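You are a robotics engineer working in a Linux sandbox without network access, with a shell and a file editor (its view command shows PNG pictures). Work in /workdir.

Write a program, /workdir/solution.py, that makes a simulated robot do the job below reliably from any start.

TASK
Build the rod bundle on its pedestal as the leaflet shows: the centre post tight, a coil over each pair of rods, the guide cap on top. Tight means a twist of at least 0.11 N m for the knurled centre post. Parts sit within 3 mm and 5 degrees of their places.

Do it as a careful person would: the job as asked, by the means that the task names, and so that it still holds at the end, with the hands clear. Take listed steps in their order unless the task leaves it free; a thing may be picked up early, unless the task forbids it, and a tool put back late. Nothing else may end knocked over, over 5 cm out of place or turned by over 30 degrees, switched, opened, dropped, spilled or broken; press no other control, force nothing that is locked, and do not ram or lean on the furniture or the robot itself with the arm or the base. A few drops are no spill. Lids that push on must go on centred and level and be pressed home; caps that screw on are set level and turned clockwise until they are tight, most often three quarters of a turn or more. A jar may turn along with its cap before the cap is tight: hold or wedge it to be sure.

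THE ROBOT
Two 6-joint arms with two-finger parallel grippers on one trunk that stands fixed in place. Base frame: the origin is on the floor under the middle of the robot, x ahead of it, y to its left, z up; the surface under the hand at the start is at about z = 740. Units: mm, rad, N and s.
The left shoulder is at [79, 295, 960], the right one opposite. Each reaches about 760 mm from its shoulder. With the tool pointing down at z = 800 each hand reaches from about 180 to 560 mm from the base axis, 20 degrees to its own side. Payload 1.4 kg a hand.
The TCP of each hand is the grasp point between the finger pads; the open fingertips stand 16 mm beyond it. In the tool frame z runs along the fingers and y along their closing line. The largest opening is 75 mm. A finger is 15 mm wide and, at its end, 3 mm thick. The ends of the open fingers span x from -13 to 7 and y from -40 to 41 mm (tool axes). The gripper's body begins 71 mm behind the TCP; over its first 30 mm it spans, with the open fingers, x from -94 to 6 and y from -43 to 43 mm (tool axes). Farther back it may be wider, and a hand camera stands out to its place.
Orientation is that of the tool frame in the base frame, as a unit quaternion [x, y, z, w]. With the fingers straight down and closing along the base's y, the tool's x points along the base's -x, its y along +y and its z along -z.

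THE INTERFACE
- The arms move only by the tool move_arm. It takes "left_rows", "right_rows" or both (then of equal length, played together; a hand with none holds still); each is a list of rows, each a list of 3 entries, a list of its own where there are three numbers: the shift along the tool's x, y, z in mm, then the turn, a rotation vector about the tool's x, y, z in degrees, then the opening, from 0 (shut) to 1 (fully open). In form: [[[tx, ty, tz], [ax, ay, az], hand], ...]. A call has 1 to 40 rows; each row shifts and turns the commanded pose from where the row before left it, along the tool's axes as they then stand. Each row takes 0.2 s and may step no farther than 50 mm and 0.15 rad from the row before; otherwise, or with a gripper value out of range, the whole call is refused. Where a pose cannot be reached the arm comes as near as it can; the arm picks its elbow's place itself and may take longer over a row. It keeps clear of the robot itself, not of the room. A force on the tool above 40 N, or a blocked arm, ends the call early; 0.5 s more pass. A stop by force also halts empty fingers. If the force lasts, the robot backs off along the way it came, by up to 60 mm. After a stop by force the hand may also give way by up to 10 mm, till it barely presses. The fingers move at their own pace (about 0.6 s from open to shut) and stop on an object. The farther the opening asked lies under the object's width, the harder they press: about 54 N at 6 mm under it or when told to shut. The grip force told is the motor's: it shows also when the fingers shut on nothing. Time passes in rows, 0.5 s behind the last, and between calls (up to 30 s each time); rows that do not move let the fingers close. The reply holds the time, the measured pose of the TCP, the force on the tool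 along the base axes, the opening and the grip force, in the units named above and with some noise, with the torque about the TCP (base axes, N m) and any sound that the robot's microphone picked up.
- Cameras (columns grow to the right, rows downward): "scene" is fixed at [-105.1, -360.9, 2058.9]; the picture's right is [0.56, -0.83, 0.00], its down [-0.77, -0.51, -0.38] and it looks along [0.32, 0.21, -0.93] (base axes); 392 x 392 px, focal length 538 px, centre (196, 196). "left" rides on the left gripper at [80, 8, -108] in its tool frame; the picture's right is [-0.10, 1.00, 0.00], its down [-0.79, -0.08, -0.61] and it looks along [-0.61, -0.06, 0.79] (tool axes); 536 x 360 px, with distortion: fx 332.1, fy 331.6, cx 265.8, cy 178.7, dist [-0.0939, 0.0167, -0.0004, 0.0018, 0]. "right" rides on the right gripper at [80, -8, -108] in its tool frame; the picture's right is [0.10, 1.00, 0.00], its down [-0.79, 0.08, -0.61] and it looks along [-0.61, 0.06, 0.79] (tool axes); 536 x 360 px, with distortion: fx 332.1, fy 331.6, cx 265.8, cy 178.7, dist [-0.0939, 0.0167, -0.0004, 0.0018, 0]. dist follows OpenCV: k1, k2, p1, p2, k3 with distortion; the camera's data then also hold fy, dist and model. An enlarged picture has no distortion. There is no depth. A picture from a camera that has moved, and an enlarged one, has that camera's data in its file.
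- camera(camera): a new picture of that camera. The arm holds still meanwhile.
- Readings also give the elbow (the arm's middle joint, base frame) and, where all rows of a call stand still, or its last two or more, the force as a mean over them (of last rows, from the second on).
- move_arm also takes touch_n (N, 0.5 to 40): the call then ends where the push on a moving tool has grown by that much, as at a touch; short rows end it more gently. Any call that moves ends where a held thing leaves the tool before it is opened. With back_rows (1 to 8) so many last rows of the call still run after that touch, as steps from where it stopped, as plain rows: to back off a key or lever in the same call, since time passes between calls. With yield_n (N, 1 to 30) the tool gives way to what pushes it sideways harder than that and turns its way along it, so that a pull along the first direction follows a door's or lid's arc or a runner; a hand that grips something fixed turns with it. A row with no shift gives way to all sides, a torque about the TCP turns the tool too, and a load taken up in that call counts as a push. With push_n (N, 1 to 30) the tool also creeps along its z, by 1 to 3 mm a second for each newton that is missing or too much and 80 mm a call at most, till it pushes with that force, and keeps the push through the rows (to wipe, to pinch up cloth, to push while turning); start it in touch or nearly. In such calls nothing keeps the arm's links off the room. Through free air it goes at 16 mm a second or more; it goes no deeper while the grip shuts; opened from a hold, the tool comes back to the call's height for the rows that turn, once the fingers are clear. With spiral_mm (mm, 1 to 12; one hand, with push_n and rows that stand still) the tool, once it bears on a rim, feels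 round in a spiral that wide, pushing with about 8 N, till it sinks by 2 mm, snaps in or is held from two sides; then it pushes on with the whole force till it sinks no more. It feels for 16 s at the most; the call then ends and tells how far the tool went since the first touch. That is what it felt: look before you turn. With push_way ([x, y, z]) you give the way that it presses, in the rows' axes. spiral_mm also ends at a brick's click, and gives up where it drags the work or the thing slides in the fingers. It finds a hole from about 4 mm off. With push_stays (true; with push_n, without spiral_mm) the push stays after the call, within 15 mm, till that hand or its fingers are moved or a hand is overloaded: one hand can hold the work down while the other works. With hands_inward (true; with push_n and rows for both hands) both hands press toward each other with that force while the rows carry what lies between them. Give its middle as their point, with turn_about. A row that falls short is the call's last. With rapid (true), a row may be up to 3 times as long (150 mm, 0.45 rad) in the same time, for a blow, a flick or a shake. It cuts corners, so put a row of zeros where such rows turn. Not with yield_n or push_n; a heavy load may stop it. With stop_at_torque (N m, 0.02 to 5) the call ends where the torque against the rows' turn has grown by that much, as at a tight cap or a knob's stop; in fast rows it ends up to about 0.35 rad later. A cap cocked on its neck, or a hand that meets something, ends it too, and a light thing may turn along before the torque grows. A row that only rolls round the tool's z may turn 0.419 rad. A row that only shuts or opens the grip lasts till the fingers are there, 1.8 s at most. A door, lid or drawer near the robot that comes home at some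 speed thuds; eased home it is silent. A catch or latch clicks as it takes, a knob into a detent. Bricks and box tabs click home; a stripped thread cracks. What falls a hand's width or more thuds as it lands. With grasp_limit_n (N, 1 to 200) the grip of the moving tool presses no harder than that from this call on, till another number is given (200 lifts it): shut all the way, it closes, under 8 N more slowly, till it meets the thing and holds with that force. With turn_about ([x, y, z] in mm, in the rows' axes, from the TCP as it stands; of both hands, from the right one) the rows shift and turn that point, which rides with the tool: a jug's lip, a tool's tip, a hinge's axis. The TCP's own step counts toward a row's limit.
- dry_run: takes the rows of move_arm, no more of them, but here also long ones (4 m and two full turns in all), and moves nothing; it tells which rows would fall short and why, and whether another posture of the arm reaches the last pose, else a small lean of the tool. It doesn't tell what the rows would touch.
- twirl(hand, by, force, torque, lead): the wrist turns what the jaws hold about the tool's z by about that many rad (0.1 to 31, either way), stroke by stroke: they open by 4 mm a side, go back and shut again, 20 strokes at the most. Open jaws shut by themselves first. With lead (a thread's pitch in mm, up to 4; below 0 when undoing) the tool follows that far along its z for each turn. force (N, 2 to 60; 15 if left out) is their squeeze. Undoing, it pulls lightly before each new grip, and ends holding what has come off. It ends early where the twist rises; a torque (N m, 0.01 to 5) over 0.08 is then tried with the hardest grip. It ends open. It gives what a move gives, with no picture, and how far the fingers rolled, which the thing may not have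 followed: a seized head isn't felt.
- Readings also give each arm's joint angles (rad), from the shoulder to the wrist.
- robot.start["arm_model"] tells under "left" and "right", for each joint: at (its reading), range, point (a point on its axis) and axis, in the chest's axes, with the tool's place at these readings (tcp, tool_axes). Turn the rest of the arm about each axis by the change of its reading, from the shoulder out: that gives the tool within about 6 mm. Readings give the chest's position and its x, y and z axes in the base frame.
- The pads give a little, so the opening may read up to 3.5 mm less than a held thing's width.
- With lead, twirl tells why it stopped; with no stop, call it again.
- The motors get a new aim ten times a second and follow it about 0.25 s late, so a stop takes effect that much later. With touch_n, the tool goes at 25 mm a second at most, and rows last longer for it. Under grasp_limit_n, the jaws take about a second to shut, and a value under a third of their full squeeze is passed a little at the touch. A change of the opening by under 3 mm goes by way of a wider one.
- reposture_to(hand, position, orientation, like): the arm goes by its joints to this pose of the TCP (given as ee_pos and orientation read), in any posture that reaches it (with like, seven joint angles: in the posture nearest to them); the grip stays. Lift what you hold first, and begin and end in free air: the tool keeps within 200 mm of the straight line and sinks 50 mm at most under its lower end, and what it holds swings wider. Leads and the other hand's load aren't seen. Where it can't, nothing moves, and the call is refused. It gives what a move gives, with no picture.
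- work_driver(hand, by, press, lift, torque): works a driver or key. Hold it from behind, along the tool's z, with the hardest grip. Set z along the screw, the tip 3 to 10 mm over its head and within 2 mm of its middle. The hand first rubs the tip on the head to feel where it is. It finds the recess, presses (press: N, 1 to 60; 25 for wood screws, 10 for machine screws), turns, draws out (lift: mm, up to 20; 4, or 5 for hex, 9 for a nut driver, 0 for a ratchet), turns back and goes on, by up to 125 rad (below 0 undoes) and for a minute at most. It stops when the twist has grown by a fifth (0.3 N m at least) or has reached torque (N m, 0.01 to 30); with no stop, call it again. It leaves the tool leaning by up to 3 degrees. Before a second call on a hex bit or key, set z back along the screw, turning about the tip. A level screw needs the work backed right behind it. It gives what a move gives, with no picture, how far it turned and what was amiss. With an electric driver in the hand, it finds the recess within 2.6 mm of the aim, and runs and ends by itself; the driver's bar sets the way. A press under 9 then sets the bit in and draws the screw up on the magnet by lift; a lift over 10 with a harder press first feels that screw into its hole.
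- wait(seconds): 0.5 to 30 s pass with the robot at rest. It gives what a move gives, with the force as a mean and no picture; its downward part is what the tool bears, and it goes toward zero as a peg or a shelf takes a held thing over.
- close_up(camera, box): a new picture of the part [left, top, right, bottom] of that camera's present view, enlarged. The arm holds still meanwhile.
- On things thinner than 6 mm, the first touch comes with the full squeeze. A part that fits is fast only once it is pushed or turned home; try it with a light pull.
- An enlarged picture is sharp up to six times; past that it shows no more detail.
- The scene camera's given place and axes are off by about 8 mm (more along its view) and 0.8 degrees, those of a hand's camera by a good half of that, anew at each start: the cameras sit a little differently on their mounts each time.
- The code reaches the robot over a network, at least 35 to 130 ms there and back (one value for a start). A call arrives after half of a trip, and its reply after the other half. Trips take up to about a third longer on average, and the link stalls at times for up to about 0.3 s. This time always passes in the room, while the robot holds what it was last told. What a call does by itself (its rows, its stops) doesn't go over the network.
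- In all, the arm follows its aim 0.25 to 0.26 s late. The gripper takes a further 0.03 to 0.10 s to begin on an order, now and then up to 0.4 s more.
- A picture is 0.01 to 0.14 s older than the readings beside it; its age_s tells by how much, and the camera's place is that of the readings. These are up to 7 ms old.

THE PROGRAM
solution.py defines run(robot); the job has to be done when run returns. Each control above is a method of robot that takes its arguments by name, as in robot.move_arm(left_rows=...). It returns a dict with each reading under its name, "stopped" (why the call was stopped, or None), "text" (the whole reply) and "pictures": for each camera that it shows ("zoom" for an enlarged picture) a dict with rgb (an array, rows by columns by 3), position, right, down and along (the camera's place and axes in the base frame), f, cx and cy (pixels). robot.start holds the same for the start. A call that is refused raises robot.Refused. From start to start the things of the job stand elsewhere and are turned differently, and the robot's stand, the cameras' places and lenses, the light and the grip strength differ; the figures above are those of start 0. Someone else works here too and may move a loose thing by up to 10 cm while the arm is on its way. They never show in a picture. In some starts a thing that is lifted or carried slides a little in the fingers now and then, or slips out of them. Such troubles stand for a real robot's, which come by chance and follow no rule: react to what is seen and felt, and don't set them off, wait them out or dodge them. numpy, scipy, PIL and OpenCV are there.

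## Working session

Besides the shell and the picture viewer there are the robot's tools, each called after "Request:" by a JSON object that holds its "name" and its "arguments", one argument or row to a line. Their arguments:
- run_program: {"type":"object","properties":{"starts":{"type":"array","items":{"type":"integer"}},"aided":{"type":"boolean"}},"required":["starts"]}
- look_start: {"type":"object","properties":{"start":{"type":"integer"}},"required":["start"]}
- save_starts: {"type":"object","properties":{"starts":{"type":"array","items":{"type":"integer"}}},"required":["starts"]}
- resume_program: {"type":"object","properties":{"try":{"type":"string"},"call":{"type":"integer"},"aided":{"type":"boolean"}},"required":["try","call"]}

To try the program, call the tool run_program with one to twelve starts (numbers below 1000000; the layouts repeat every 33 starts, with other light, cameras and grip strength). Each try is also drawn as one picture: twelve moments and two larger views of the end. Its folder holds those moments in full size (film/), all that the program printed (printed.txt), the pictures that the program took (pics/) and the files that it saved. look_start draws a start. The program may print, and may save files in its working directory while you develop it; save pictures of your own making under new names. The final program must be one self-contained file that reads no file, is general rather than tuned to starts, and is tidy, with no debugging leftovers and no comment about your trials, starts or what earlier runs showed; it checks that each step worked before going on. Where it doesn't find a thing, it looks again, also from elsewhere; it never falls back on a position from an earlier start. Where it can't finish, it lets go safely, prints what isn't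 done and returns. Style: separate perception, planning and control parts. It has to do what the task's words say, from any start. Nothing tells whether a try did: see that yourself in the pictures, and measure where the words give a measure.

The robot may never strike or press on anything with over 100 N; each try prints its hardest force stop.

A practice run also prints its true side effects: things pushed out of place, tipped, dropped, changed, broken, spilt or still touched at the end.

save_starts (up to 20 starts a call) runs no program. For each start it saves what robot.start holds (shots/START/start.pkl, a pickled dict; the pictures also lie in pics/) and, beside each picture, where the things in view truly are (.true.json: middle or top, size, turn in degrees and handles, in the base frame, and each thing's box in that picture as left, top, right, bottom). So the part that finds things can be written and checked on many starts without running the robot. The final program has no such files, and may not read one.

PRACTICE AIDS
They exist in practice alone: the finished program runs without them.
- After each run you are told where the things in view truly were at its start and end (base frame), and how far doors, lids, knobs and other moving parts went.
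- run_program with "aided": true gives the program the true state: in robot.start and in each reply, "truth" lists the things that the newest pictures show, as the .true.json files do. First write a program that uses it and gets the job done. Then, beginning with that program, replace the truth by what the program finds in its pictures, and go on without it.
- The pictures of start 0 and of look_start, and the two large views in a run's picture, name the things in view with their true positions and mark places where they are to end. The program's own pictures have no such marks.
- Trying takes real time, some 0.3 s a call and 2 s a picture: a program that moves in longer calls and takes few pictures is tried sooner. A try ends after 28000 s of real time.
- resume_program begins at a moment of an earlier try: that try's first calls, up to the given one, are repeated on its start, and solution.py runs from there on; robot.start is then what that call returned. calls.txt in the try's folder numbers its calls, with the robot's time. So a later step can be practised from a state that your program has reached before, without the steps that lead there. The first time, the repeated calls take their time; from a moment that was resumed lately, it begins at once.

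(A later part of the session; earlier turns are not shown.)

View /workdir/v/a.png

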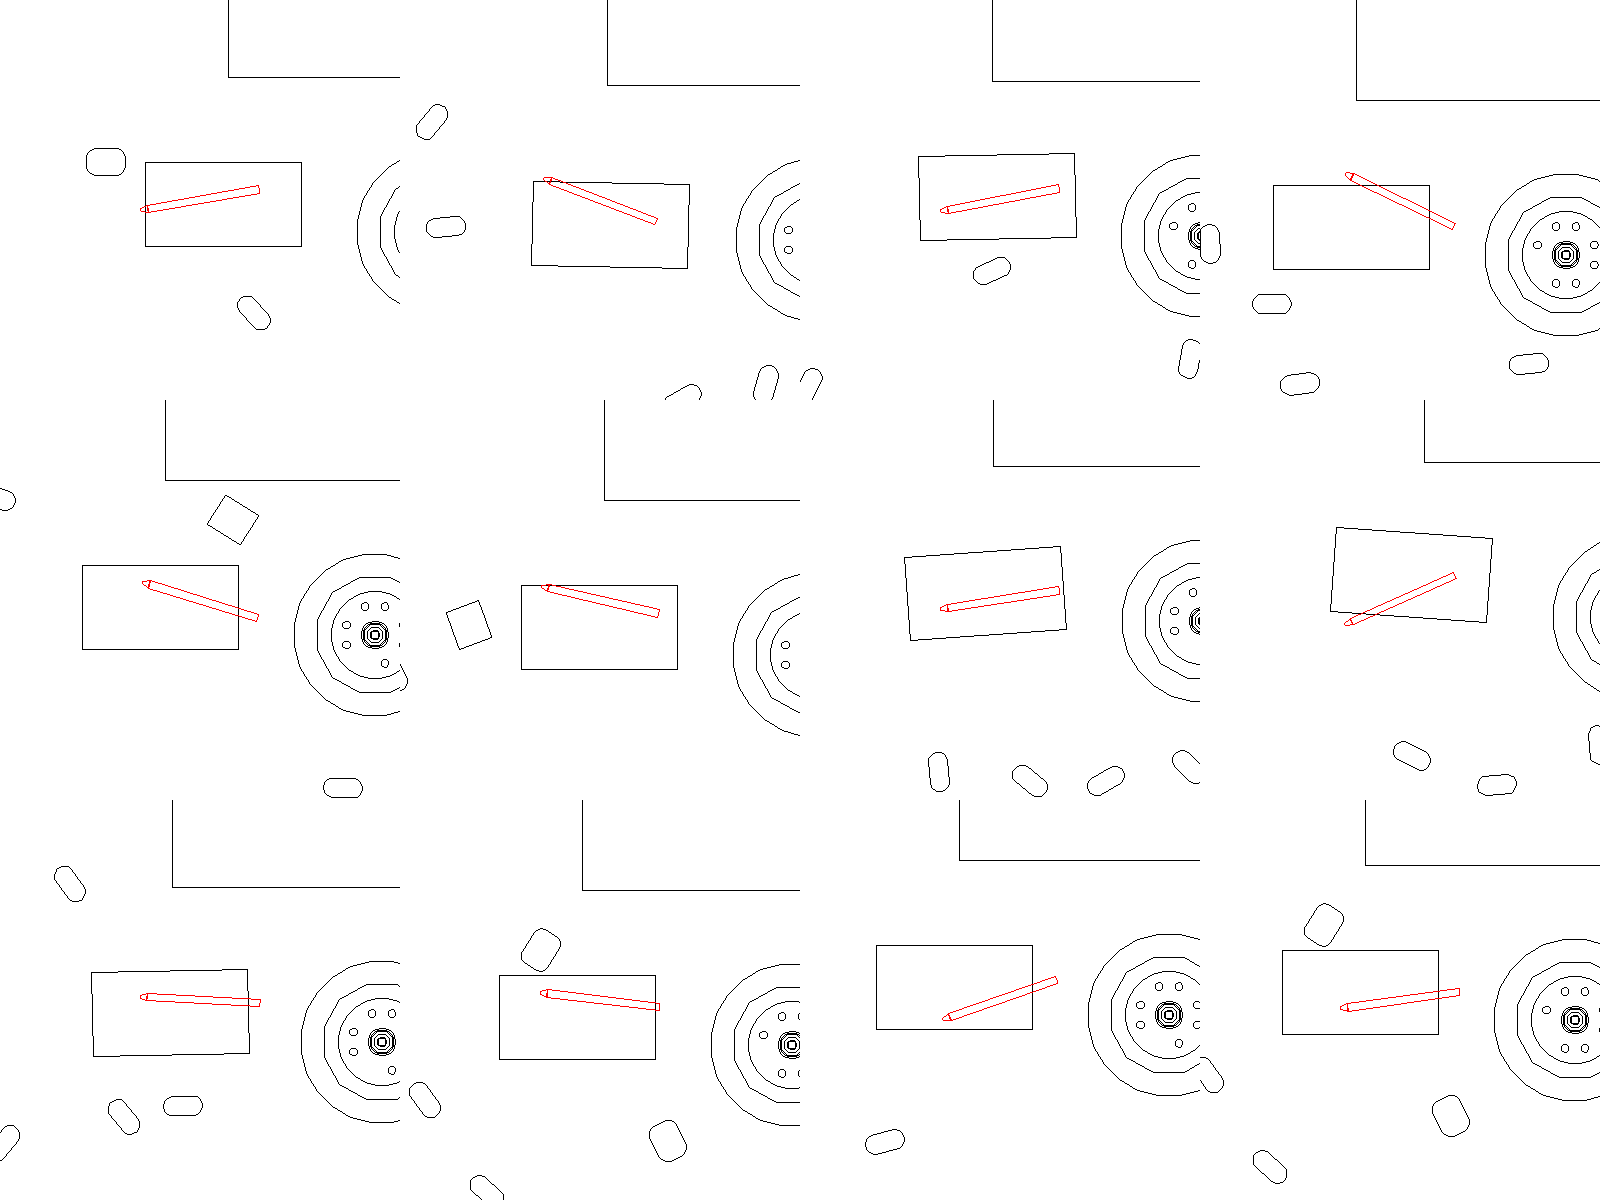

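```bash
cd /workdir; wc -l src/*; cat build.sh; cat src/a_geometry.py src/b_shapes.py
```

```text
   105 src/a_geometry.py
   423 src/b_shapes.py
   128 src/c_robot.py
   169 src/d_vision.py
   410 src/e_finding.py
   601 src/f_planning.py
   192 src/g_control.py
   646 src/h_job.py
  2674 total
#!/bin/bash
# build.sh [dev main]
cd /workdir
if [ -z "$1" ]; then cat src/*.py > solution.py; else cat src/*.py dev/hooks.py "$@" > solution.py; fi
python -c "compile(open('solution.py').read(),'s','exec')"; wc -l solution.py
"""Builds the rod bundle on its pedestal: collar, centre post, eight rods, four coils, guide cap.

The file has six parts: geometry, models of the things and of the robot, perception, planning,
control, and the job itself.  Lengths are in mm, angles in rad, poses are 4 x 4 matrices.
"""
from copy import copy
from dataclasses import dataclass, replace

import cv2
import numpy as np
from scipy.optimize import least_squares
from scipy.spatial.transform import Rotation

# =====================================================================================
# Geometry
# =====================================================================================
DEG = np.pi / 180
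UP = np.array([0.0, 0.0, 1.0])
TABLE_Z = 740.0


def pose(R, p=(0, 0, 0)):
    R, p = np.asarray(R, float), np.asarray(p, float)
    T = np.zeros(np.broadcast_shapes(R.shape[:-2], p.shape[:-1]) + (4, 4))
    T[..., :3, :3], T[..., :3, 3], T[..., 3, 3] = R, p, 1
    return T


def shift(p):
    return pose(np.eye(3), p)


def rise(height):
    return shift(np.multiply.outer(height, UP))


def turn(axis, angle):
    i, j = {"x": (1, 2), "y": (2, 0), "z": (0, 1)}[axis]
    T = np.zeros(np.shape(angle) + (4, 4)) + np.eye(4)
    T[..., i, i] = T[..., j, j] = np.cos(angle)
    T[..., j, i], T[..., i, j] = np.sin(angle), -np.sin(angle)
    return T


def inverse(T):
    R = np.swapaxes(T[..., :3, :3], -1, -2)
    return pose(R, -(R @ T[..., :3, 3:])[..., 0])


def apply(T, P):
    """Points P (..., 3) carried by one pose, or points (n, 3) carried by each of many poses."""
    moved = np.asarray(P, float) @ np.swapaxes(T[..., :3, :3], -1, -2)
    return moved + (T[:3, 3] if T.ndim == 2 else T[..., None, :3, 3])


def twist(x):
    """The pose for a shift x[:3] and a rotation vector x[3:]."""
    return pose(Rotation.from_rotvec(x[..., 3:]).as_matrix(), x[..., :3])


def untwist(T):
    return np.concatenate([T[..., :3, 3], Rotation.from_matrix(T[..., :3, :3]).as_rotvec()], -1)


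def unit(v):
    v = np.asarray(v, float)
    return v / (np.linalg.norm(v, axis=-1, keepdims=True) + 1e-12)


def distance(a, b):
    return np.linalg.norm(np.subtract(a, b), axis=-1)


def angle_between(a, b):
    return np.arccos(np.clip((unit(a) * unit(b)).sum(-1), -1, 1))


def aligning(a, b):
    """The smallest rotation that takes direction a to direction b."""
    return twist(np.r_[0, 0, 0, unit(np.cross(a, b)) * angle_between(a, b)])


def turned_about(T, rotation, point):
    return shift(point) @ rotation @ shift(-np.asarray(point)) @ T


def spread(T, mm, degrees, frame=None):
    """Covariance of a twist of T, from deviations along and about the axes of another frame.

    Without a frame, these are the world's axes at T's origin."""
    between = inverse(T) @ (shift(T[:3, 3]) if frame is None else frame)
    R = between[:3, :3]
    A = np.block([[R, np.cross(between[:3, 3], R.T).T], [np.zeros((3, 3)), R]])
    A = A * np.r_[np.ones(3) * mm, np.ones(3) * degrees * DEG]
    return A @ A.T


def grid(*axes):
    """All combinations of the given values, one flat array for each."""
    return [a.ravel() for a in np.meshgrid(*axes, indexing="ij")]


def hand_down(yaw, pitch):
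    """Fingers down, then leaning by pitch toward the direction yaw; the camera is on the other side."""
    return turn("z", yaw) @ turn("y", np.pi - pitch)


# =====================================================================================
# Models of the things
# =====================================================================================
# An edge sample is a row of nine numbers: the point, the outward normal of the plane through the
# edge and the eye, and the way the colour changes outward (zero where any change will do).
ANY, BRIGHTER = np.zeros(3), np.ones(3) / 3
LESS_RED, LESS_BLUE, LESS_CREAM = np.array([(-0.7, 0.7, 0), (0.6, 0.6, -0.75), (-0.5, 0.2, 0.25)])


def edge_samples(P, tangent, outward, eye, change):
    normal = unit(np.cross(tangent, P - eye))
    normal *= np.where((normal * outward).sum(-1) < 0, -1, 1)[:, None]
    return np.c_[P, normal, np.tile(change, (len(P), 1))]


def circle(radius, centre, count):
    a = (np.arange(count) + 0.5) * 2 * np.pi / count
    return np.c_[np.cos(a), np.sin(a), 0 * a] * radius + centre


def ring_edge(radius, centre, count, eye, change=ANY, outward=None):
    radial = circle(1, (0, 0, 0), count)
    return edge_samples(radial * radius + centre, np.cross(UP, radial),
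                        radial if outward is None else outward, eye, change)


def line_edge(a, b, outward, count, eye, change=ANY):
    return edge_samples(np.linspace(a, b, count + 2)[1:-1], np.subtract(b, a), np.array(outward), eye, change)


def flank_edges(cone, eye, count, change=ANY, centre=(0, 0, 0)):
    """The two outlines of a cone (r0, z0, r1, z1) along z."""
    r0, z0, r1, z1 = cone
    x, y, z = eye - centre
    cosine = (r0 + (r1 - r0) / (z1 - z0) * (z - z0)) / (np.hypot(x, y) + 1e-9)
    edges = [np.zeros((0, 9))]
    for side in (1, -1) if abs(cosine) < 0.95 else ():
        a = np.arctan2(y, x) + side * np.arccos(cosine)
        out = np.array([np.cos(a), np.sin(a), 0])
        edges.append(line_edge(out * r0 + UP * z0 + centre, out * r1 + UP * z1 + centre, out, count, eye, change))
    return np.vstack(edges)


def box_edges(centre, half, eye, count, change):
    """The outline of a box."""
    edges = []
    for along, (u, v) in enumerate(((1, 2), (0, 2), (0, 1))):
        for a, b in ((1, 1), (1, -1), (-1, 1), (-1, -1)):
            out = a * np.eye(3)[u] + b * np.eye(3)[v]
            middle, reach = centre + out * half, np.eye(3)[along] * half
            if ((eye - middle)[u] * a > 0) != ((eye - middle)[v] * b > 0):
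                edges.append(line_edge(middle - reach, middle + reach, out, count, eye, change))
    return np.vstack(edges)


def joined_distance(*outside):
    """Signed distance to the common part of solids whose faces meet squarely."""
    return np.sqrt(sum(np.maximum(gap, 0) ** 2 for gap in outside)) + np.minimum(np.maximum.reduce(outside), 0)


def box_distance(P, centre, half):
    return joined_distance(*np.moveaxis(abs(P - centre) - half, -1, 0))


def box_corners(centre, half):
    return np.stack(grid(*[(-1, 1)] * 3), -1) * half + centre


def resting(yaws, tilts=(0,), headings=(0,)):
    yaw, tilt, heading = grid(yaws, tilts, headings)
    return turn("z", heading * DEG) @ turn("y", tilt * DEG) @ turn("z", yaw * DEG)


def all_ways(yaws=(0,), steepest=180, step=15):
    """Postures with the axis in every direction, about evenly apart."""
    return np.vstack([resting(yaws, (tilt,), np.linspace(0, 360, 1 + int(360 / step * np.sin(tilt * DEG)), endpoint=False))
                      for tilt in range(0, steepest + 1, step)])


# The holes for the rods, pair by pair, and the middles of the pairs.
PAIR_RADIUS, PAIR_HALF = 28.37, 9.77
QUARTERS = turn("z", np.arange(4) * np.pi / 2)
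HOLES = apply(QUARTERS, [(PAIR_RADIUS, -PAIR_HALF, 0), (PAIR_RADIUS, PAIR_HALF, 0)]).reshape(8, 3)


PAD = np.array([1.0, 0.0, 8.0])   # the middle of the finger pads in the tool's frame
TIP = np.array([1.6, 0.0, 14.0])  # the same for the ends of the fingers


@dataclass(frozen=True)
class Grip:
    """A way to hold a thing: the pads at a height on its axis, the hand at any of these angles to it."""

    height: float
    width: float
    cost: float = 0.0
    spins: range = range(0, 360, 15)
    pitches: range = range(-30, 91, 10)
    depth: float = 8.0  # how far the fingertips reach past the axis
    lying: float = 0.0  # degrees by which all this is turned about the thing's x

    def frames(self):
        """Poses of the tool in the thing's frame."""
        spin, pitch = grid(self.spins, self.pitches)
        return (turn("x", self.lying * DEG) @ rise(self.height) @ hand_down(spin * DEG, pitch * DEG)
                @ shift((-PAD[0], 0, self.depth - 16)))


class Shape:
    """A kind of thing in its own frame.  By default it is a stack of cones along z."""

    name = colour = ""
    count = 1
    cones = rims = ()
    postures = resting((0,))      # how it is mostly found
    upsets = np.zeros((0, 4, 4))  # how else it may come to rest on the table
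    any_postures = all_ways()
    spins = (0,)                  # turns about z that the outline doesn't tell apart
    blur = 0.05                   # how far its edges may lie from the model's
    weight = 0.0                  # in N
    peck = (4.0, 3.0)             # how deep and how hard it is tried against its seat, in mm and N
    grips = ()
    alike = resting((0,))         # turns that leave it the same
    foot = np.zeros(3)            # the middle of its underside
    play = (0.3, 0.3)             # how far it may be off its seat, in mm and degrees along each axis
    limits = None                 # for a loose fit, the shift and the turn past which it is pushed into place

    def __init__(self):
        self.all_postures = np.vstack([self.postures, self.upsets])
        self.pieces = self.convex_pieces()
        self.corners = np.vstack(self.pieces)
        self.middle = (self.corners.min(0) + self.corners.max(0)) / 2
        self.size = 2 * distance(self.corners, self.middle).max()

    def convex_pieces(self):
        return [np.vstack([circle(r0, UP * z0, 24), circle(r1, UP * z1, 24)]) for r0, z0, r1, z1 in self.cones]

    def standing(self, posture, floor):
        """The pose in this posture that has its middle over the origin and its lowest point at floor."""
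        T = posture @ shift(-self.middle)
        return rise(floor - apply(T, self.corners)[:, 2].min()) @ T

    def spheres(self, T):
        """Small spheres over the surface, for the thing at pose T."""
        points = np.vstack([circle(np.interp(z, (z0, z1), (r0, r1)), UP * z, int(4 + r0 / 1.5))
                            for r0, z0, r1, z1 in self.cones for z in np.linspace(z0, z1, int(2 + (z1 - z0) / 9))])
        return np.c_[apply(T, points), np.full(len(points), 0.5)]

    def distance(self, P):
        r, z = np.sqrt(P[..., 0] ** 2 + P[..., 1] ** 2), P[..., 2]
        return np.min([joined_distance(r - (r0 if r0 == r1 else np.interp(z, (z0, z1), (r0, r1))), np.maximum(z0 - z, z - z1))
                       for r0, z0, r1, z1 in self.cones], axis=0)

    def edges(self, eye):
        edges = [ring_edge(r, UP * z, int(16 + 1.5 * r), eye) for r, z in self.rims]
        edges += [flank_edges(cone, eye, int((cone[3] - cone[1]) / 3)) for cone in self.cones]
        return np.vstack(edges)


class Pedestal(Shape):
    """Origin in the middle of the plate's top."""

    name, colour = "pedestal", "cream"
    RADIUS, PLATE, HEIGHT = 81.4, 8.0, 32.0
    SOCKET, SOCKET_HEIGHT, BORE, SCREW, SCREW_AT = 24.05, 10.0, 15.45, 3.9, 55.9
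    cones = ((RADIUS, -PLATE, RADIUS, 0),)
    spins = range(-45, 45, 15)

    def convex_pieces(self):
        return super().convex_pieces() + [circle(60, -UP * self.HEIGHT, 12)]

    def socket(self):
        return UP * self.SOCKET_HEIGHT / 2, np.array([self.SOCKET, self.SOCKET, self.SOCKET_HEIGHT / 2])

    def distance(self, P):
        plate = joined_distance(np.hypot(P[..., 0], P[..., 1]) - self.RADIUS, P[..., 2])
        hollow = self.BORE - abs(P[..., :2]).max(-1)
        return np.minimum(plate, np.maximum(box_distance(P, *self.socket()), hollow))

    def edges(self, eye):
        top = ring_edge(self.RADIUS, (0, 0, 0), 100, eye)
        under = ring_edge(self.RADIUS, -UP * self.PLATE, 100, eye)
        facing = (top[:, :3] * (eye - top[:, :3])).sum(1) > 0
        edges = [top[~facing], under[facing], box_edges(*self.socket(), eye, 10, BRIGHTER)]
        for Q in QUARTERS:
            edges.append(ring_edge(self.SCREW, Q[:3, 0] * self.SCREW_AT, 12, eye, BRIGHTER))
            edges.append(line_edge(*apply(Q, [(self.BORE, -self.BORE, 0), (self.BORE, self.BORE, 0)]),
                                   -Q[:3, 0], 6, eye, BRIGHTER))
        return np.vstack(edges)


class Rack(Shape):
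    """The block that the rods stand in; origin in the middle of its top."""

    name, colour = "rack", "cream"
    HALF = np.array([42.0, 78.0, 9.0])
    TOP, DEPTH = TABLE_Z + 26, 16.0
    PLACES = np.stack(grid((-22.0, 22.0), (-57.0, -19.0, 19.0, 57.0), (0.0,)), -1)

    def border(self, gap):
        """Points along the sides of the top, so far outside them."""
        x, y = self.HALF[:2] + gap
        return np.vstack([np.stack(grid((-x, x), np.linspace(-66, 66, 7), (0,)), -1),
                          np.stack(grid(np.linspace(-33, 33, 5), (-y, y), (0,)), -1)])

    def convex_pieces(self):
        return [box_corners(-UP * self.HALF, self.HALF)]

    def distance(self, P):
        return box_distance(P, -UP * self.HALF, self.HALF)

    def edges(self, eye):
        return box_edges(-UP * self.HALF, self.HALF, eye, 16, LESS_CREAM)


class Leaflet(Shape):
    """The leaning sheet with the room under it; origin in the middle of its lower edge."""

    name, colour = "leaflet", "white"
    WIDTH, LENGTH, FOOT, SLOPE = 420.0, 308.0, 175.0, unit((0.5, 0, 0.866))

    def sheet(self, across, up):
        return np.outer(across, (0, 1, 0)) + np.outer(up, self.SLOPE)

    def convex_pieces(self):
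        sheet = self.sheet(*grid((-self.WIDTH / 2, self.WIDTH / 2), (0, self.LENGTH)))
        return [sheet, box_corners((self.FOOT / 2, 0, 2), np.array([self.FOOT / 2, self.WIDTH / 2, 2]))]

    def distance(self, P):
        return joined_distance(P @ np.cross(self.SLOPE, (0, 1, 0)), abs(P[..., 1]) - self.WIDTH / 2,
                               P[..., 2] - self.LENGTH * self.SLOPE[2], P[..., 0] - 200)


class Collar(Shape):
    """Origin in the middle of the disc's top.  The square foot counts as round."""

    name, colour = "collar", "white"
    DISC, FOOT, HUB, STUD, HOLE, DEPTH = 24.0, 9.0, 20.0, 32.0, 5.0, 20.0
    cones = ((14, -DISC - FOOT, 14, -DISC), (44, -DISC, 44, 0), (12, 0, 12, HUB), (4, HUB, 4, STUD))
    rims = ((44, 0), (44, -DISC), (12, HUB), (3, STUD))
    postures = np.vstack([resting((0,)), resting((0,), (15,), range(0, 360, 60))])
    upsets = resting((0,), (90, 144), range(0, 360, 20))
    spins = range(-45, 45, 9)
    weight, play = 4.5, ((0.4, 0.4, 0.3), (0.2, 0.2, 2))
    grips, alike, foot = (Grip(13, 24),), QUARTERS, -UP * (DISC + FOOT)

    def edges(self, eye):
        return np.vstack([super().edges(eye)] + [ring_edge(self.HOLE, c, 12, eye, BRIGHTER) for c in HOLES])


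class Cap(Shape):
    """Origin in the middle of the disc's top."""

    name, colour = "cap", "black"
    DISC, HOLE = 8.0, 5.0
    cones = ((39, -DISC, 39, 0), (7, 0, 7, 9.5), (12, 9.5, 12, 24.5), (12, 24.5, 10.5, 26))
    rims = ((39, 0), (39, -DISC), (12, 9.5), (10.5, 26))
    postures = np.vstack([resting((0,)), resting((0,), (10,), range(0, 360, 90))])
    upsets = resting((0,), (137, 180), range(0, 360, 20))
    spins = range(-45, 45, 9)
    weight, play, limits = 1.0, ((1.8, 1.8, 0.5), (1, 1, 2)), (1.9, 4.5 * DEG)
    grips, alike, foot = (Grip(16, 24),), QUARTERS, -UP * DISC

    def edges(self, eye):
        return np.vstack([super().edges(eye)] + [ring_edge(self.HOLE, c, 12, eye) for c in HOLES])


class Post(Shape):
    """Origin in the middle of the underside."""

    name, colour = "post", "brass"
    LENGTH, THREAD, LEAD = 64.0, 5.0, 1.25
    LOOSE = 38.0  # an opening at which the fingers swing freely round it
    cones = ((11, 0, 11, 26), (11, 26, 5, 30), (5, 30, 5, 61), (8, 61, 8, LENGTH))
    rims = ((11, 0), (11, 26), (8, 61), (8, LENGTH - 0.7))
    postures = np.vstack([resting((0,)), resting((0,), (60, 94), range(0, 360, 15))])
    weight, play = 1.0, ((0.4, 0.4, 1.5), 0.5)
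    grips, alike = (Grip(17, 22), Grip(14, 22, 1, depth=5), Grip(45, 10, 3)), resting(range(0, 360, 15))


class Rod(Shape):
    """Origin in the middle of the lower end; the blue nose is at the top."""

    name, colour, count = "rod", "blue", 8
    RADIUS, LENGTH, NOSE, TAPER, TIP = 3.7, 120.0, 100.0, 113.0, 1.5
    BLUE = 109.0  # the middle of the nose
    cones = ((RADIUS, 0, RADIUS, TAPER), (RADIUS, TAPER, TIP, LENGTH))
    blur = 0.15
    weight, play = 0.5, (0.4, (1.2, 1.2, 0.1))
    grips = tuple(Grip(height, 7.4, cost, pitches=range(-20, 91, 10)) for height, cost in ((100, 0), (82, 0.3), (64, 0.6)))
    # A rod on the table is taken with the very corners of the fingertips.
    grips += tuple(Grip(height, 7.4, 2, (0 if pitch > 0 else 180,), (pitch,),
                        (1.3 - (4.7 if pitch % 180 < 90 else 6) * abs(np.cos(pitch * DEG))) / abs(np.sin(pitch * DEG)))
                   for height in (15, 40, 64, 82, 100)
                   for pitch in (-116, -103, -90, -80, -70, -60, -50, 64, 72, 80, 90, 103, 116, 130))
    alike = resting(range(0, 360, 15))

    def edges(self, eye):
        count = 4 + int(60 * min(angle_between(-eye, UP * self.NOSE - eye), 0.5))
        return np.vstack([flank_edges((self.RADIUS, 0, self.RADIUS, self.NOSE), eye, count),
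                          flank_edges((self.RADIUS, self.NOSE, self.RADIUS, self.TAPER), eye, 5, LESS_BLUE),
                          flank_edges((self.RADIUS, self.TAPER, self.TIP, self.LENGTH), eye, 4, LESS_BLUE),
                          ring_edge(self.TIP, UP * self.LENGTH, 12, eye, LESS_BLUE, UP),
                          ring_edge(self.RADIUS, UP * self.NOSE, 20, eye, LESS_BLUE, -UP),
                          ring_edge(self.RADIUS, (0, 0, 0), 24, eye)])


class Coil(Shape):
    """A flat tube along z, wide along y; origin in its middle."""

    name, colour, count = "coil", "copper", 4
    OUTER, INNER, HALF, ROUNDING, TAPE = 9.75, 6.0, 17.0, 1.8, 2.0
    postures = np.vstack([resting(range(0, 180, 12)), resting((0,), (90,), range(0, 180, 12))])
    upsets = resting((45, 90, 135), (90,), range(0, 180, 15))
    any_postures = all_ways(range(0, 180, 20), 90)
    blur, peck = 0.2, (7.0, 1.0)
    grips = tuple(Grip(height, width, cost, spins, range(-180, 180, 10), depth)
                  for width, spins in ((39, range(0, 360, 180)), (19.5, range(90, 360, 180)))
                  for height, depth, cost in ((7, 8, 0), (0, 5, 1), (-7, 8, 1)))
    grips += tuple(Grip(height, 2 * 17, 2, (0, 180), range(-180, 180, 15), 5, 90) for height in (-8, 0, 8))
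    weight, play, limits = 0.5, ((1.5, 1.5, 0.5), (0.7, 0.7, 5)), (2.7, 3.3 * DEG)
    alike, foot = resting((0, 180), (0, 180)), -UP * HALF

    def outline(self, radius, z):
        ring = circle(radius, UP * z, 24)
        return ring + np.outer(np.sign(ring[:, 1]), (0, PAIR_HALF, 0))

    def convex_pieces(self):
        return [np.vstack([self.outline(self.OUTER, z) for z in (-self.HALF, self.HALF)])]

    def spheres(self, T):
        points = np.vstack([self.outline(self.OUTER, z)[::2] for z in np.linspace(-self.HALF, self.HALF, 4)])
        return np.c_[apply(T, points), np.full(len(points), 0.5)]

    def distance(self, P):
        r = np.hypot(P[..., 0], np.maximum(abs(P[..., 1]) - PAIR_HALF, 0))
        solid = joined_distance(r - self.OUTER + self.ROUNDING, abs(P[..., 2]) - self.HALF + self.ROUNDING)
        return np.maximum(solid - self.ROUNDING, self.INNER - r)

    def rounded_rim(self, side, eye):
        """The outline of the rim at one end, where it is one."""
        radius, z, edges = self.OUTER - self.ROUNDING, side * (self.HALF - self.ROUNDING), []
        for way in (1, -1):
            end = ring_edge(radius, (0, way * PAIR_HALF, z), 28, eye, LESS_RED)
            flat = line_edge((way * radius, -PAIR_HALF, z), (way * radius, PAIR_HALF, z), (way, 0, 0), 8, eye, LESS_RED)
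            edges += [end[way * end[:, 1] > PAIR_HALF], flat[abs(flat[:, 1]) > self.TAPE]]
        edges = np.vstack(edges)
        edges[:, :3] += self.ROUNDING * edges[:, 3:6]
        return edges[side * edges[:, 5] > 0]

    def edges(self, eye):
        edges, x = [], np.sign(eye[0]) * self.OUTER
        straight = self.HALF - self.ROUNDING
        for side in (1, -1):
            flanks = flank_edges((self.OUTER, -straight, self.OUTER, straight), eye, 10, LESS_RED, (0, side * PAIR_HALF, 0))
            edges += [self.rounded_rim(side, eye), flanks[side * flanks[:, 1] > PAIR_HALF]]
            if abs(unit(eye - (x, 0, 0))[0]) > 0.3:
                edges.append(line_edge((x, side * self.TAPE, -straight), (x, side * self.TAPE, straight),
                                       (0, -side, 0), 8, eye, LESS_RED))
        return np.vstack(edges)


class Fingertips(Shape):
    """The outlines of the two finger ends as the hand's own camera sees them, in the tool's frame."""

    def __init__(self, opening):
        self.opening = opening
        super().__init__()

    def convex_pieces(self):
        return [box_corners(UP * 8, (6, self.opening / 2, 8))]

    def distance(self, P):
        return np.ones(P.shape[:-1])

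    def edges(self, eye):
        (z0, back0, front0, thick0), (z1, back1, front1, thick1) = Gripper.CUTS[:2]
        edges = []
        for side in (1, -1):
            pad = side * self.opening / 2
            tip = (front0, pad + side * thick0, z0)
            x0, x1 = (back0, back1) if side * (pad - eye[1]) > 0 else (front0, front1)
            edges += [line_edge((front0, pad, z0), tip, UP, 4, eye, BRIGHTER),
                      line_edge(tip, (front1, pad + side * thick1, z1), (0, side, 0), 10, eye, BRIGHTER),
                      line_edge((x0, pad, z0), (x1, pad, z1), (0, -side, 0), 10, eye, BRIGHTER)]
        return np.vstack(edges)


PEDESTAL, RACK, LEAFLET = Pedestal(), Rack(), Leaflet()
COLLAR, POST, ROD, COIL, CAP = Collar(), Post(), Rod(), Coil(), Cap()


@dataclass(eq=False)
class Thing:
    """One thing with its pose, the covariance of a twist of that pose, and how well it matched a picture."""

    shape: Shape
    pose: np.ndarray
    cov: np.ndarray = None
    score: float = 0.0       # the share of its edges that were found
    found: int = 0           # their number
    fitted: bool = False     # it is in its place for good
    inspected: bool = False  # it has been seen from close by

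    @property
    def middle(self):
        return apply(self.pose, self.shape.middle)

    @property
    def tilt(self):
        return angle_between(self.pose[:3, 2], UP)

    @property
    def top(self):
        return apply(self.pose, UP * self.shape.corners[:, 2].max())

    def pieces(self):
        return [apply(self.pose, piece) for piece in self.shape.pieces]

    def distance(self, P):
        return self.shape.distance(apply(inverse(self.pose), P))
```

```bash
cd /workdir; cat src/c_robot.py src/d_vision.py
```

```text
# =====================================================================================
# Model of the robot
# =====================================================================================
class Kinematics:
    """One arm: the ideal linkage that the readings follow, and the true one as calibrated."""

    SHOULDER, UPPER_ARM, FOREARM, WRIST, TCP = 20.0, 264.0, (-60.0, 0.0, 245.0), 74.0, (44.0, 0.0, 166.3)
    LOW = np.array([-2.58, -1.53, 0.36, -1.53, 0.04, -2.05])
    HIGH = np.array([3.01, 2.05, 3.05, 1.53, 3.10, 2.05])
    MASSES = ((1, 1.2, (0, 0, 132)), (2, 0.9, (-50, 0, 120)), (3, 0.45, (0, 0, 50)),
              (4, 0.35, (0, 0, 20)), (5, 0.7, (10, 0, 70)))
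    # Expected size of the errors: joint offsets, sag per N m, place of the base, place of the tool.
    ERROR_SIZE = np.r_[[2.5 * DEG] * 6, np.array([0.01, 0.15, 0.2, 0.6, 0.6, 0.6]) * DEG,
                       12, 4, 5, np.array([0.4, 1.2, 0.1]) * DEG, [1.5] * 3, [0.5 * DEG] * 3]

    def __init__(self, side):
        self.sign = 1.0 if side == "right" else -1.0
        self.base = np.array([60.0, -300.0 * self.sign, 960.0])
        self.errors = np.zeros(24)

    def links(self, q):
        """Frames of the six links and of the tool."""
        q = np.moveaxis(q, -1, 0)
        frames = [shift(self.base) @ turn("z", self.sign * q[0])]
        for offset, joint in (((self.SHOULDER, 0, 0), turn("y", q[1])),
                              ((0, 0, self.UPPER_ARM), turn("y", q[2])),
                              (self.FOREARM, turn("y", q[3])),
                              ((0, 0, self.WRIST), turn("x", self.sign * (q[4] - np.pi / 2))),
                              ((0, 0, 0), turn("z", self.sign * q[5])),
                              (self.TCP, np.eye(4))):
            frames.append(frames[-1] @ shift(offset) @ joint)
        return frames

    def ideal_tool(self, q):
        return self.links(q)[-1]

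    def ideal_joints(self, T):
        """Joint angles for a pose of the ideal linkage; out of reach, the elbow comes out straight."""
        wrist = T[..., :3, 3] - T[..., :3, :3] @ self.TCP - self.base
        swing = np.arctan2(wrist[..., 1], wrist[..., 0])
        R = turn("z", -swing) @ T
        pitch = (np.arctan2(R[..., 0, 2], R[..., 2, 2]) + 1) % (2 * np.pi) - 1
        lean = -np.arcsin(np.clip(R[..., 1, 2], -1, 1))
        roll = np.arctan2(R[..., 1, 0], R[..., 1, 1])
        x = np.hypot(wrist[..., 0], wrist[..., 1]) - self.SHOULDER - self.WRIST * np.sin(pitch)
        z = wrist[..., 2] - self.WRIST * np.cos(pitch)
        a, b = self.UPPER_ARM, np.linalg.norm(self.FOREARM)
        bend = np.arccos(np.clip((x * x + z * z - a * a - b * b) / (2 * a * b), -1, 1))
        shoulder = np.arctan2(x, z) - np.arctan2(b * np.sin(bend), a + b * np.cos(bend))
        elbow = bend + np.arctan2(-self.FOREARM[0], self.FOREARM[2])
        return np.stack([self.sign * swing, shoulder, elbow, pitch - shoulder - elbow,
                         np.pi / 2 + self.sign * lean, self.sign * roll], -1)

    def gravity_torque(self, q):
        frames, torque = self.links(q), np.zeros(np.shape(q))
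        for link, mass, centre in self.MASSES:
            place = frames[link][..., :3, :] @ np.r_[centre, 1]
            for joint, axis, sign in ((1, 1, 1), (2, 1, 1), (3, 1, 1), (4, 0, self.sign), (5, 2, self.sign)):
                if joint <= link:
                    moment = np.cross(place - frames[joint][..., :3, 3], -9.81e-3 * mass * UP)
                    torque[..., joint] += sign * (moment * frames[joint][..., :3, axis]).sum(-1)
        return torque

    def _ends(self):
        return turned_about(np.eye(4), twist(self.errors[12:18]), self.base), twist(self.errors[18:])

    def tool(self, q, torque=None):
        """Where the tool truly is at these readings."""
        torque = self.gravity_torque(q) if torque is None else torque
        base, tool = self._ends()
        return base @ self.ideal_tool(q + self.errors[:6] + self.errors[6:12] * torque) @ tool

    def joints(self, T):
        """The readings at which the tool truly is at T."""
        base, tool = self._ends()
        q = self.ideal_joints(inverse(base) @ T @ inverse(tool)) - self.errors[:6]
        return q - self.errors[6:12] * self.gravity_torque(q)

    def margin(self, q):
        """How far the joints are from their limits and the elbow from being straight."""
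        stretched = q[..., 2] + self.errors[2] - self.LOW[2]
        return np.minimum(np.minimum(q - self.LOW, self.HIGH - q).min(-1), stretched)


class Gripper:
    """The hand in the tool's frame: convex pieces for what it hides, spheres for what it may touch."""

    FULL = 75.0
    # Cuts through a finger: z, least x, greatest x, thickness.
    CUTS = np.array([(16, -3.7, 7, 2.85), (0, -17.8, 7.5, 5.35), (-12, -34, 7.5, 7.4), (-22, -51, 7.5, 11.5),
                     (-35, -94, 7.5, 16.5), (-58, -94, 7.5, 22)])

    def __init__(self, camera_place):
        finger = []
        for z in np.r_[16:-23:-3.8, -29:-59:-7]:
            low, high, thick = (np.interp(-z, -self.CUTS[:, 0], self.CUTS[:, k]) for k in (1, 2, 3))
            radius = min(thick / 2, 5.5)
            along = np.linspace(low + radius, high - radius, int((high - low) / max(3.5, 1.5 * radius)) + 1)
            finger += [(x, y, z, radius) for x in along for y in {radius, thick - radius}]
        self.finger = np.array(finger)
        body = [(x, y, z, 14) for x in np.linspace(-82, -5, 6) for y in np.linspace(-36, 36, 6) for z in (-72, -88)]
        body += [(-44, 0, z, 33) for z in (-105, -130, -155)]
        body += [(*(camera_place + (4, 0, -6)), 23)]
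        body += [(*p, 12) for p in np.linspace(camera_place + (0, 0, -12), (-10, 0, -110), 7)]
        self.body = np.array(body)

    def spheres(self, opening):
        finger = self.finger + (0, opening / 2, 0, 0)
        return np.vstack([finger, finger * (1, -1, 1, 1), self.body])

    def pieces(self, opening):
        pieces = [np.array([(x, y, z) for x in (-95, 8) for y in (-50, 50) for z in (-56, -95)])]
        for side in (1, -1):
            for cuts in zip(self.CUTS, self.CUTS[1:]):
                pieces.append(np.array([(x, side * (opening / 2 + y), z) for z, low, high, thick in cuts
                                        for x in (low, high) for y in (0, thick)]))
        return pieces


def arm_spheres(kinematics, q):
    """Spheres around the forearm and the wrist, for each row of joint angles."""
    frames = kinematics.links(q)
    along = [(2, (-60, 0, z), 40) for z in (0, 60, 120, 180, 245)] + [(3, (0, 0, 35), 42), (4, (0, 0, 0), 42)]
    centres = np.stack([frames[link][..., :3, :] @ np.r_[p, 1] for link, p, _ in along], -2)
    radii = np.broadcast_to([[r] for *_, r in along], centres.shape[:-1] + (1,))
    return np.concatenate([centres, radii], -1)


# =====================================================================================
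# Perception: pictures and the fitting of shapes to them
# =====================================================================================
def camera_pose(picture):
    axes = np.array([picture["right"], picture["down"], picture["along"]]).T
    return pose(Rotation.from_matrix(axes).as_matrix(), picture["position"])


class View:
    """An undistorted picture, the pose of its camera, which pixels are hidden, and what may hide more."""

    blockers = ()
    exact = False  # whether the camera's pose was put right by things in the picture

    def __init__(self, picture, camera):
        self.image = cv2.GaussianBlur(picture["rgb"].astype(np.float32), (0, 0), 0.8)
        self.focal, self.centre = picture["f"], np.array([picture["cx"], picture["cy"]]) - 0.5
        self.camera = camera
        self.hidden = np.zeros(self.image.shape[:2], np.uint8)

    @property
    def eye(self):
        return self.camera[:3, 3]

    def project(self, P):
        local = apply(inverse(self.camera), P)
        return local[..., :2] / np.maximum(local[..., 2:], 1) * self.focal + self.centre

    def rays(self, pixels):
        flat = (np.asarray(pixels, float) - self.centre) / self.focal
        return unit(np.concatenate([flat, np.ones(flat.shape[:-1] + (1,))], -1)) @ self.camera[:3, :3].T

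    def at_height(self, pixels, z):
        rays = self.rays(pixels)
        return self.eye + rays * (z - self.eye[2]) / np.minimum(rays[..., 2:], -1e-3)

    def scale(self, point):
        """Pixels per mm at a point."""
        return self.focal / max(apply(inverse(self.camera), point)[2], 1)

    def silhouette(self, pieces):
        mask = np.zeros_like(self.hidden)
        for piece in pieces:
            outline = cv2.convexHull(np.int32(np.clip(self.project(piece), -2e4, 2e4) * 16))
            cv2.fillConvexPoly(mask, outline, 1, shift=4)
        return mask

    def without(self, pieces, border=2):
        """The same view, with what these convex pieces cover counted as hidden."""
        other = copy(self)
        other.hidden = self.hidden | cv2.dilate(self.silhouette(pieces), np.ones((2 * border + 1,) * 2, np.uint8))
        return other

    def among(self, things):
        """The same view, with these things hiding whatever lies behind or within them."""
        other = copy(self)
        other.blockers = things
        return other

    def patch(self, layer, point, mm, pixels):
        """A small square view around a point, and a layer of this picture as it lies in that view."""
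        other, factor = copy(self), pixels / (mm * self.scale(point))
        offset = pixels / 2 - self.project(point) * factor
        other.focal, other.centre = self.focal * factor, self.centre * factor + offset
        other.hidden = np.zeros((pixels, pixels), np.uint8)
        smooth = cv2.GaussianBlur(np.float32(layer), (0, 0), 0.4 / factor)
        return other, cv2.warpAffine(smooth, np.c_[np.eye(2) * factor, offset], (pixels, pixels))

    def lookup(self, layer, pixels, outside=0):
        x, y = np.moveaxis(np.rint(pixels).astype(int), -1, 0)
        rows, columns = layer.shape
        inside = (x > 2) & (x < columns - 3) & (y > 2) & (y < rows - 3)
        return np.where(inside, layer[y.clip(0, rows - 1), x.clip(0, columns - 1)], outside)

    def shows(self, P):
        return self.lookup(self.hidden, self.project(P), 1) == 0


def visible_edges(view, shape, T):
    eye = apply(inverse(T), view.eye)
    edges = shape.edges(eye)
    edges = edges[view.shows(apply(T, edges[:, :3]))]
    steps = np.r_[0.7, 1.5, 2.5, 4, 6, 8:60:3.0][:, None]
    toward_eye = edges[:, None, :3] + unit(eye - edges[:, :3])[:, None] * steps
    edges = edges[(shape.distance(toward_eye) > -0.12).all(1)]
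    steps = np.arange(2, 150, 4.0)
    P = apply(T, edges[:, :3])
    toward_eye, free = P[:, None] + unit(view.eye - P)[:, None] * steps[:, None], np.ones(len(P), bool)
    for thing in view.blockers if len(P) else ():
        if distance(toward_eye[::4, ::2], thing.middle).min() < thing.shape.size / 2 + 10:
            free &= (thing.distance(toward_eye) > np.minimum(0.1 * steps - 0.7, 1.5)).all(1)
    return edges[free]


def match_edges(view, T, edges, window, shadowed=False):
    """Seeks each edge along its normal in the picture; gives the place, the normal and a weight.

    A shadowed thing is told from green or blue ground by its hue alone."""
    pixels = view.project(apply(T, edges[:, :3]))
    normal = unit((edges[:, 3:6] @ (inverse(view.camera) @ T)[:3, :3].T)[:, :2])
    offsets = np.arange(-window - 1, window + 1.01, 0.5)
    across = pixels[:, None] + normal[:, None] * offsets[:, None]
    along = normal[:, None, ::-1] * (-1.5, 1.5)
    profile = sum(cv2.remap(view.image, np.float32(across + k * along), None, cv2.INTER_CUBIC,
                            borderMode=cv2.BORDER_REPLICATE) for k in (-1, 0, 1)) / 3
    slope, offsets = profile[:, 2:] - profile[:, :-2], offsets[1:-1]
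    strength = np.linalg.norm(slope, axis=2) / 1.7
    if shadowed:
        hue = 100 * np.log(np.maximum(profile[..., 1], 5) / np.maximum(profile[..., 0], 5))
        strength = np.where(hue.max(1, keepdims=True) > 12, hue[:, 2:] - hue[:, :-2], strength)
    strength = np.where(edges[:, 6:].any(1)[:, None], np.einsum("nkc,nc->nk", slope, edges[:, 6:]), strength)
    before, middle, after = strength[:, :-2], strength[:, 1:-1], strength[:, 2:]
    peaks = np.where((middle >= after) & (middle > before), np.maximum(middle, 0), 0)
    best = np.arange(len(edges)), np.argmax(np.sqrt(peaks) * np.exp(-0.5 * (offsets[1:-1] / window) ** 2), 1)
    refinement = 0.25 * (before - after)[best] / np.minimum((before - 2 * middle + after)[best], -1e-6)
    found = pixels + normal * (offsets[1:-1][best[1]] + refinement.clip(-0.5, 0.5))[:, None]
    return found, normal, np.where(peaks[best] > 1.2, np.minimum(peaks[best] / 4, 1), 0)


def fit_edges(view, thing):
    """The thing as this view shows it: its edges fitted to the picture, under its pose as a prior.

    A seventh unknown takes up the blur that makes all outlines look a little wider or narrower."""
    shape, T, swell = thing.shape, thing.pose, 0.0
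    scale = view.scale(apply(T, shape.middle))
    prior = np.zeros((7, 7))
    prior[:6, :6], prior[6, 6] = np.linalg.inv(thing.cov), (0.25 + shape.blur * scale) ** -2
    doubt = np.sqrt(np.trace(thing.cov[:3, :3]) / 3 + np.trace(thing.cov[3:, 3:]) / 3 * (shape.size / 4) ** 2)
    widest = np.clip(2 * doubt * scale, 4, np.clip(shape.size * scale / 12, 4, 22))
    for window in np.r_[np.geomspace(widest, 2, 3 + int(widest / 5)), 2]:
        edges = visible_edges(view, shape, T)
        if len(edges) < 12:
            return Thing(shape, thing.pose, thing.cov)
        found, normal, weight = match_edges(view, T, edges, window, shape is ROD and T[2, 2] < 0.6)
        for tolerance in np.maximum(window / np.array([1, 1.75, 2.5]), 0.8):
            to_camera = inverse(view.camera) @ T
            P = apply(to_camera, edges[:, :3])
            error = ((found - view.project(apply(T, edges[:, :3]))) * normal).sum(1) - swell
            slope = np.c_[normal, -(normal * P[:, :2]).sum(1) / P[:, 2]] * view.focal / P[:, 2:] @ to_camera[:3, :3]
            J = np.c_[slope, np.cross(edges[:, :3], slope), np.ones(len(P))]
            w = weight / (1 + (error / tolerance) ** 2) ** 2 / tolerance ** 2
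            information = J.T @ (J * w[:, None]) + prior
            so_far = np.r_[untwist(inverse(thing.pose) @ T), swell]
            step = np.linalg.solve(information, J.T @ (w * error) - prior @ so_far)
            T, swell = T @ twist(step[:6]), swell + step[6]
    met = (weight > 0.3) & (abs(error) < 1.2)
    return Thing(shape, T, np.linalg.inv(information)[:6, :6], float(met.mean()), int(met.sum()))


def merit(fit):
    """How much speaks for a fit: the edges that were found, less a part of those that weren't."""
    return fit.found * (1.7 - 0.7 / max(fit.score, 0.1))


def refit(view, thing, mm, degrees):
    """The thing as a further view shows it, given that it may seem to have moved by so much."""
    return fit_edges(view, Thing(thing.shape, thing.pose, thing.cov + spread(thing.pose, mm, degrees)))


def refit_nearby(view, thing, mm, degrees):
    """The same; where the fit is poor, the thing is also sought a little aside."""
    best = refit(view, thing, mm, degrees)
    if best.score < 0.75:
        fits = [refit(view, replace(thing, pose=shift(aside) @ thing.pose), mm, degrees)
                for aside in np.vstack([circle(3.5, (0, 0, 0), 6), circle(7, (0, 0, 0), 10)])]
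        best = max([best] + fits, key=lambda fit: merit(fit) - distance(fit.middle, thing.middle))
    return best
```

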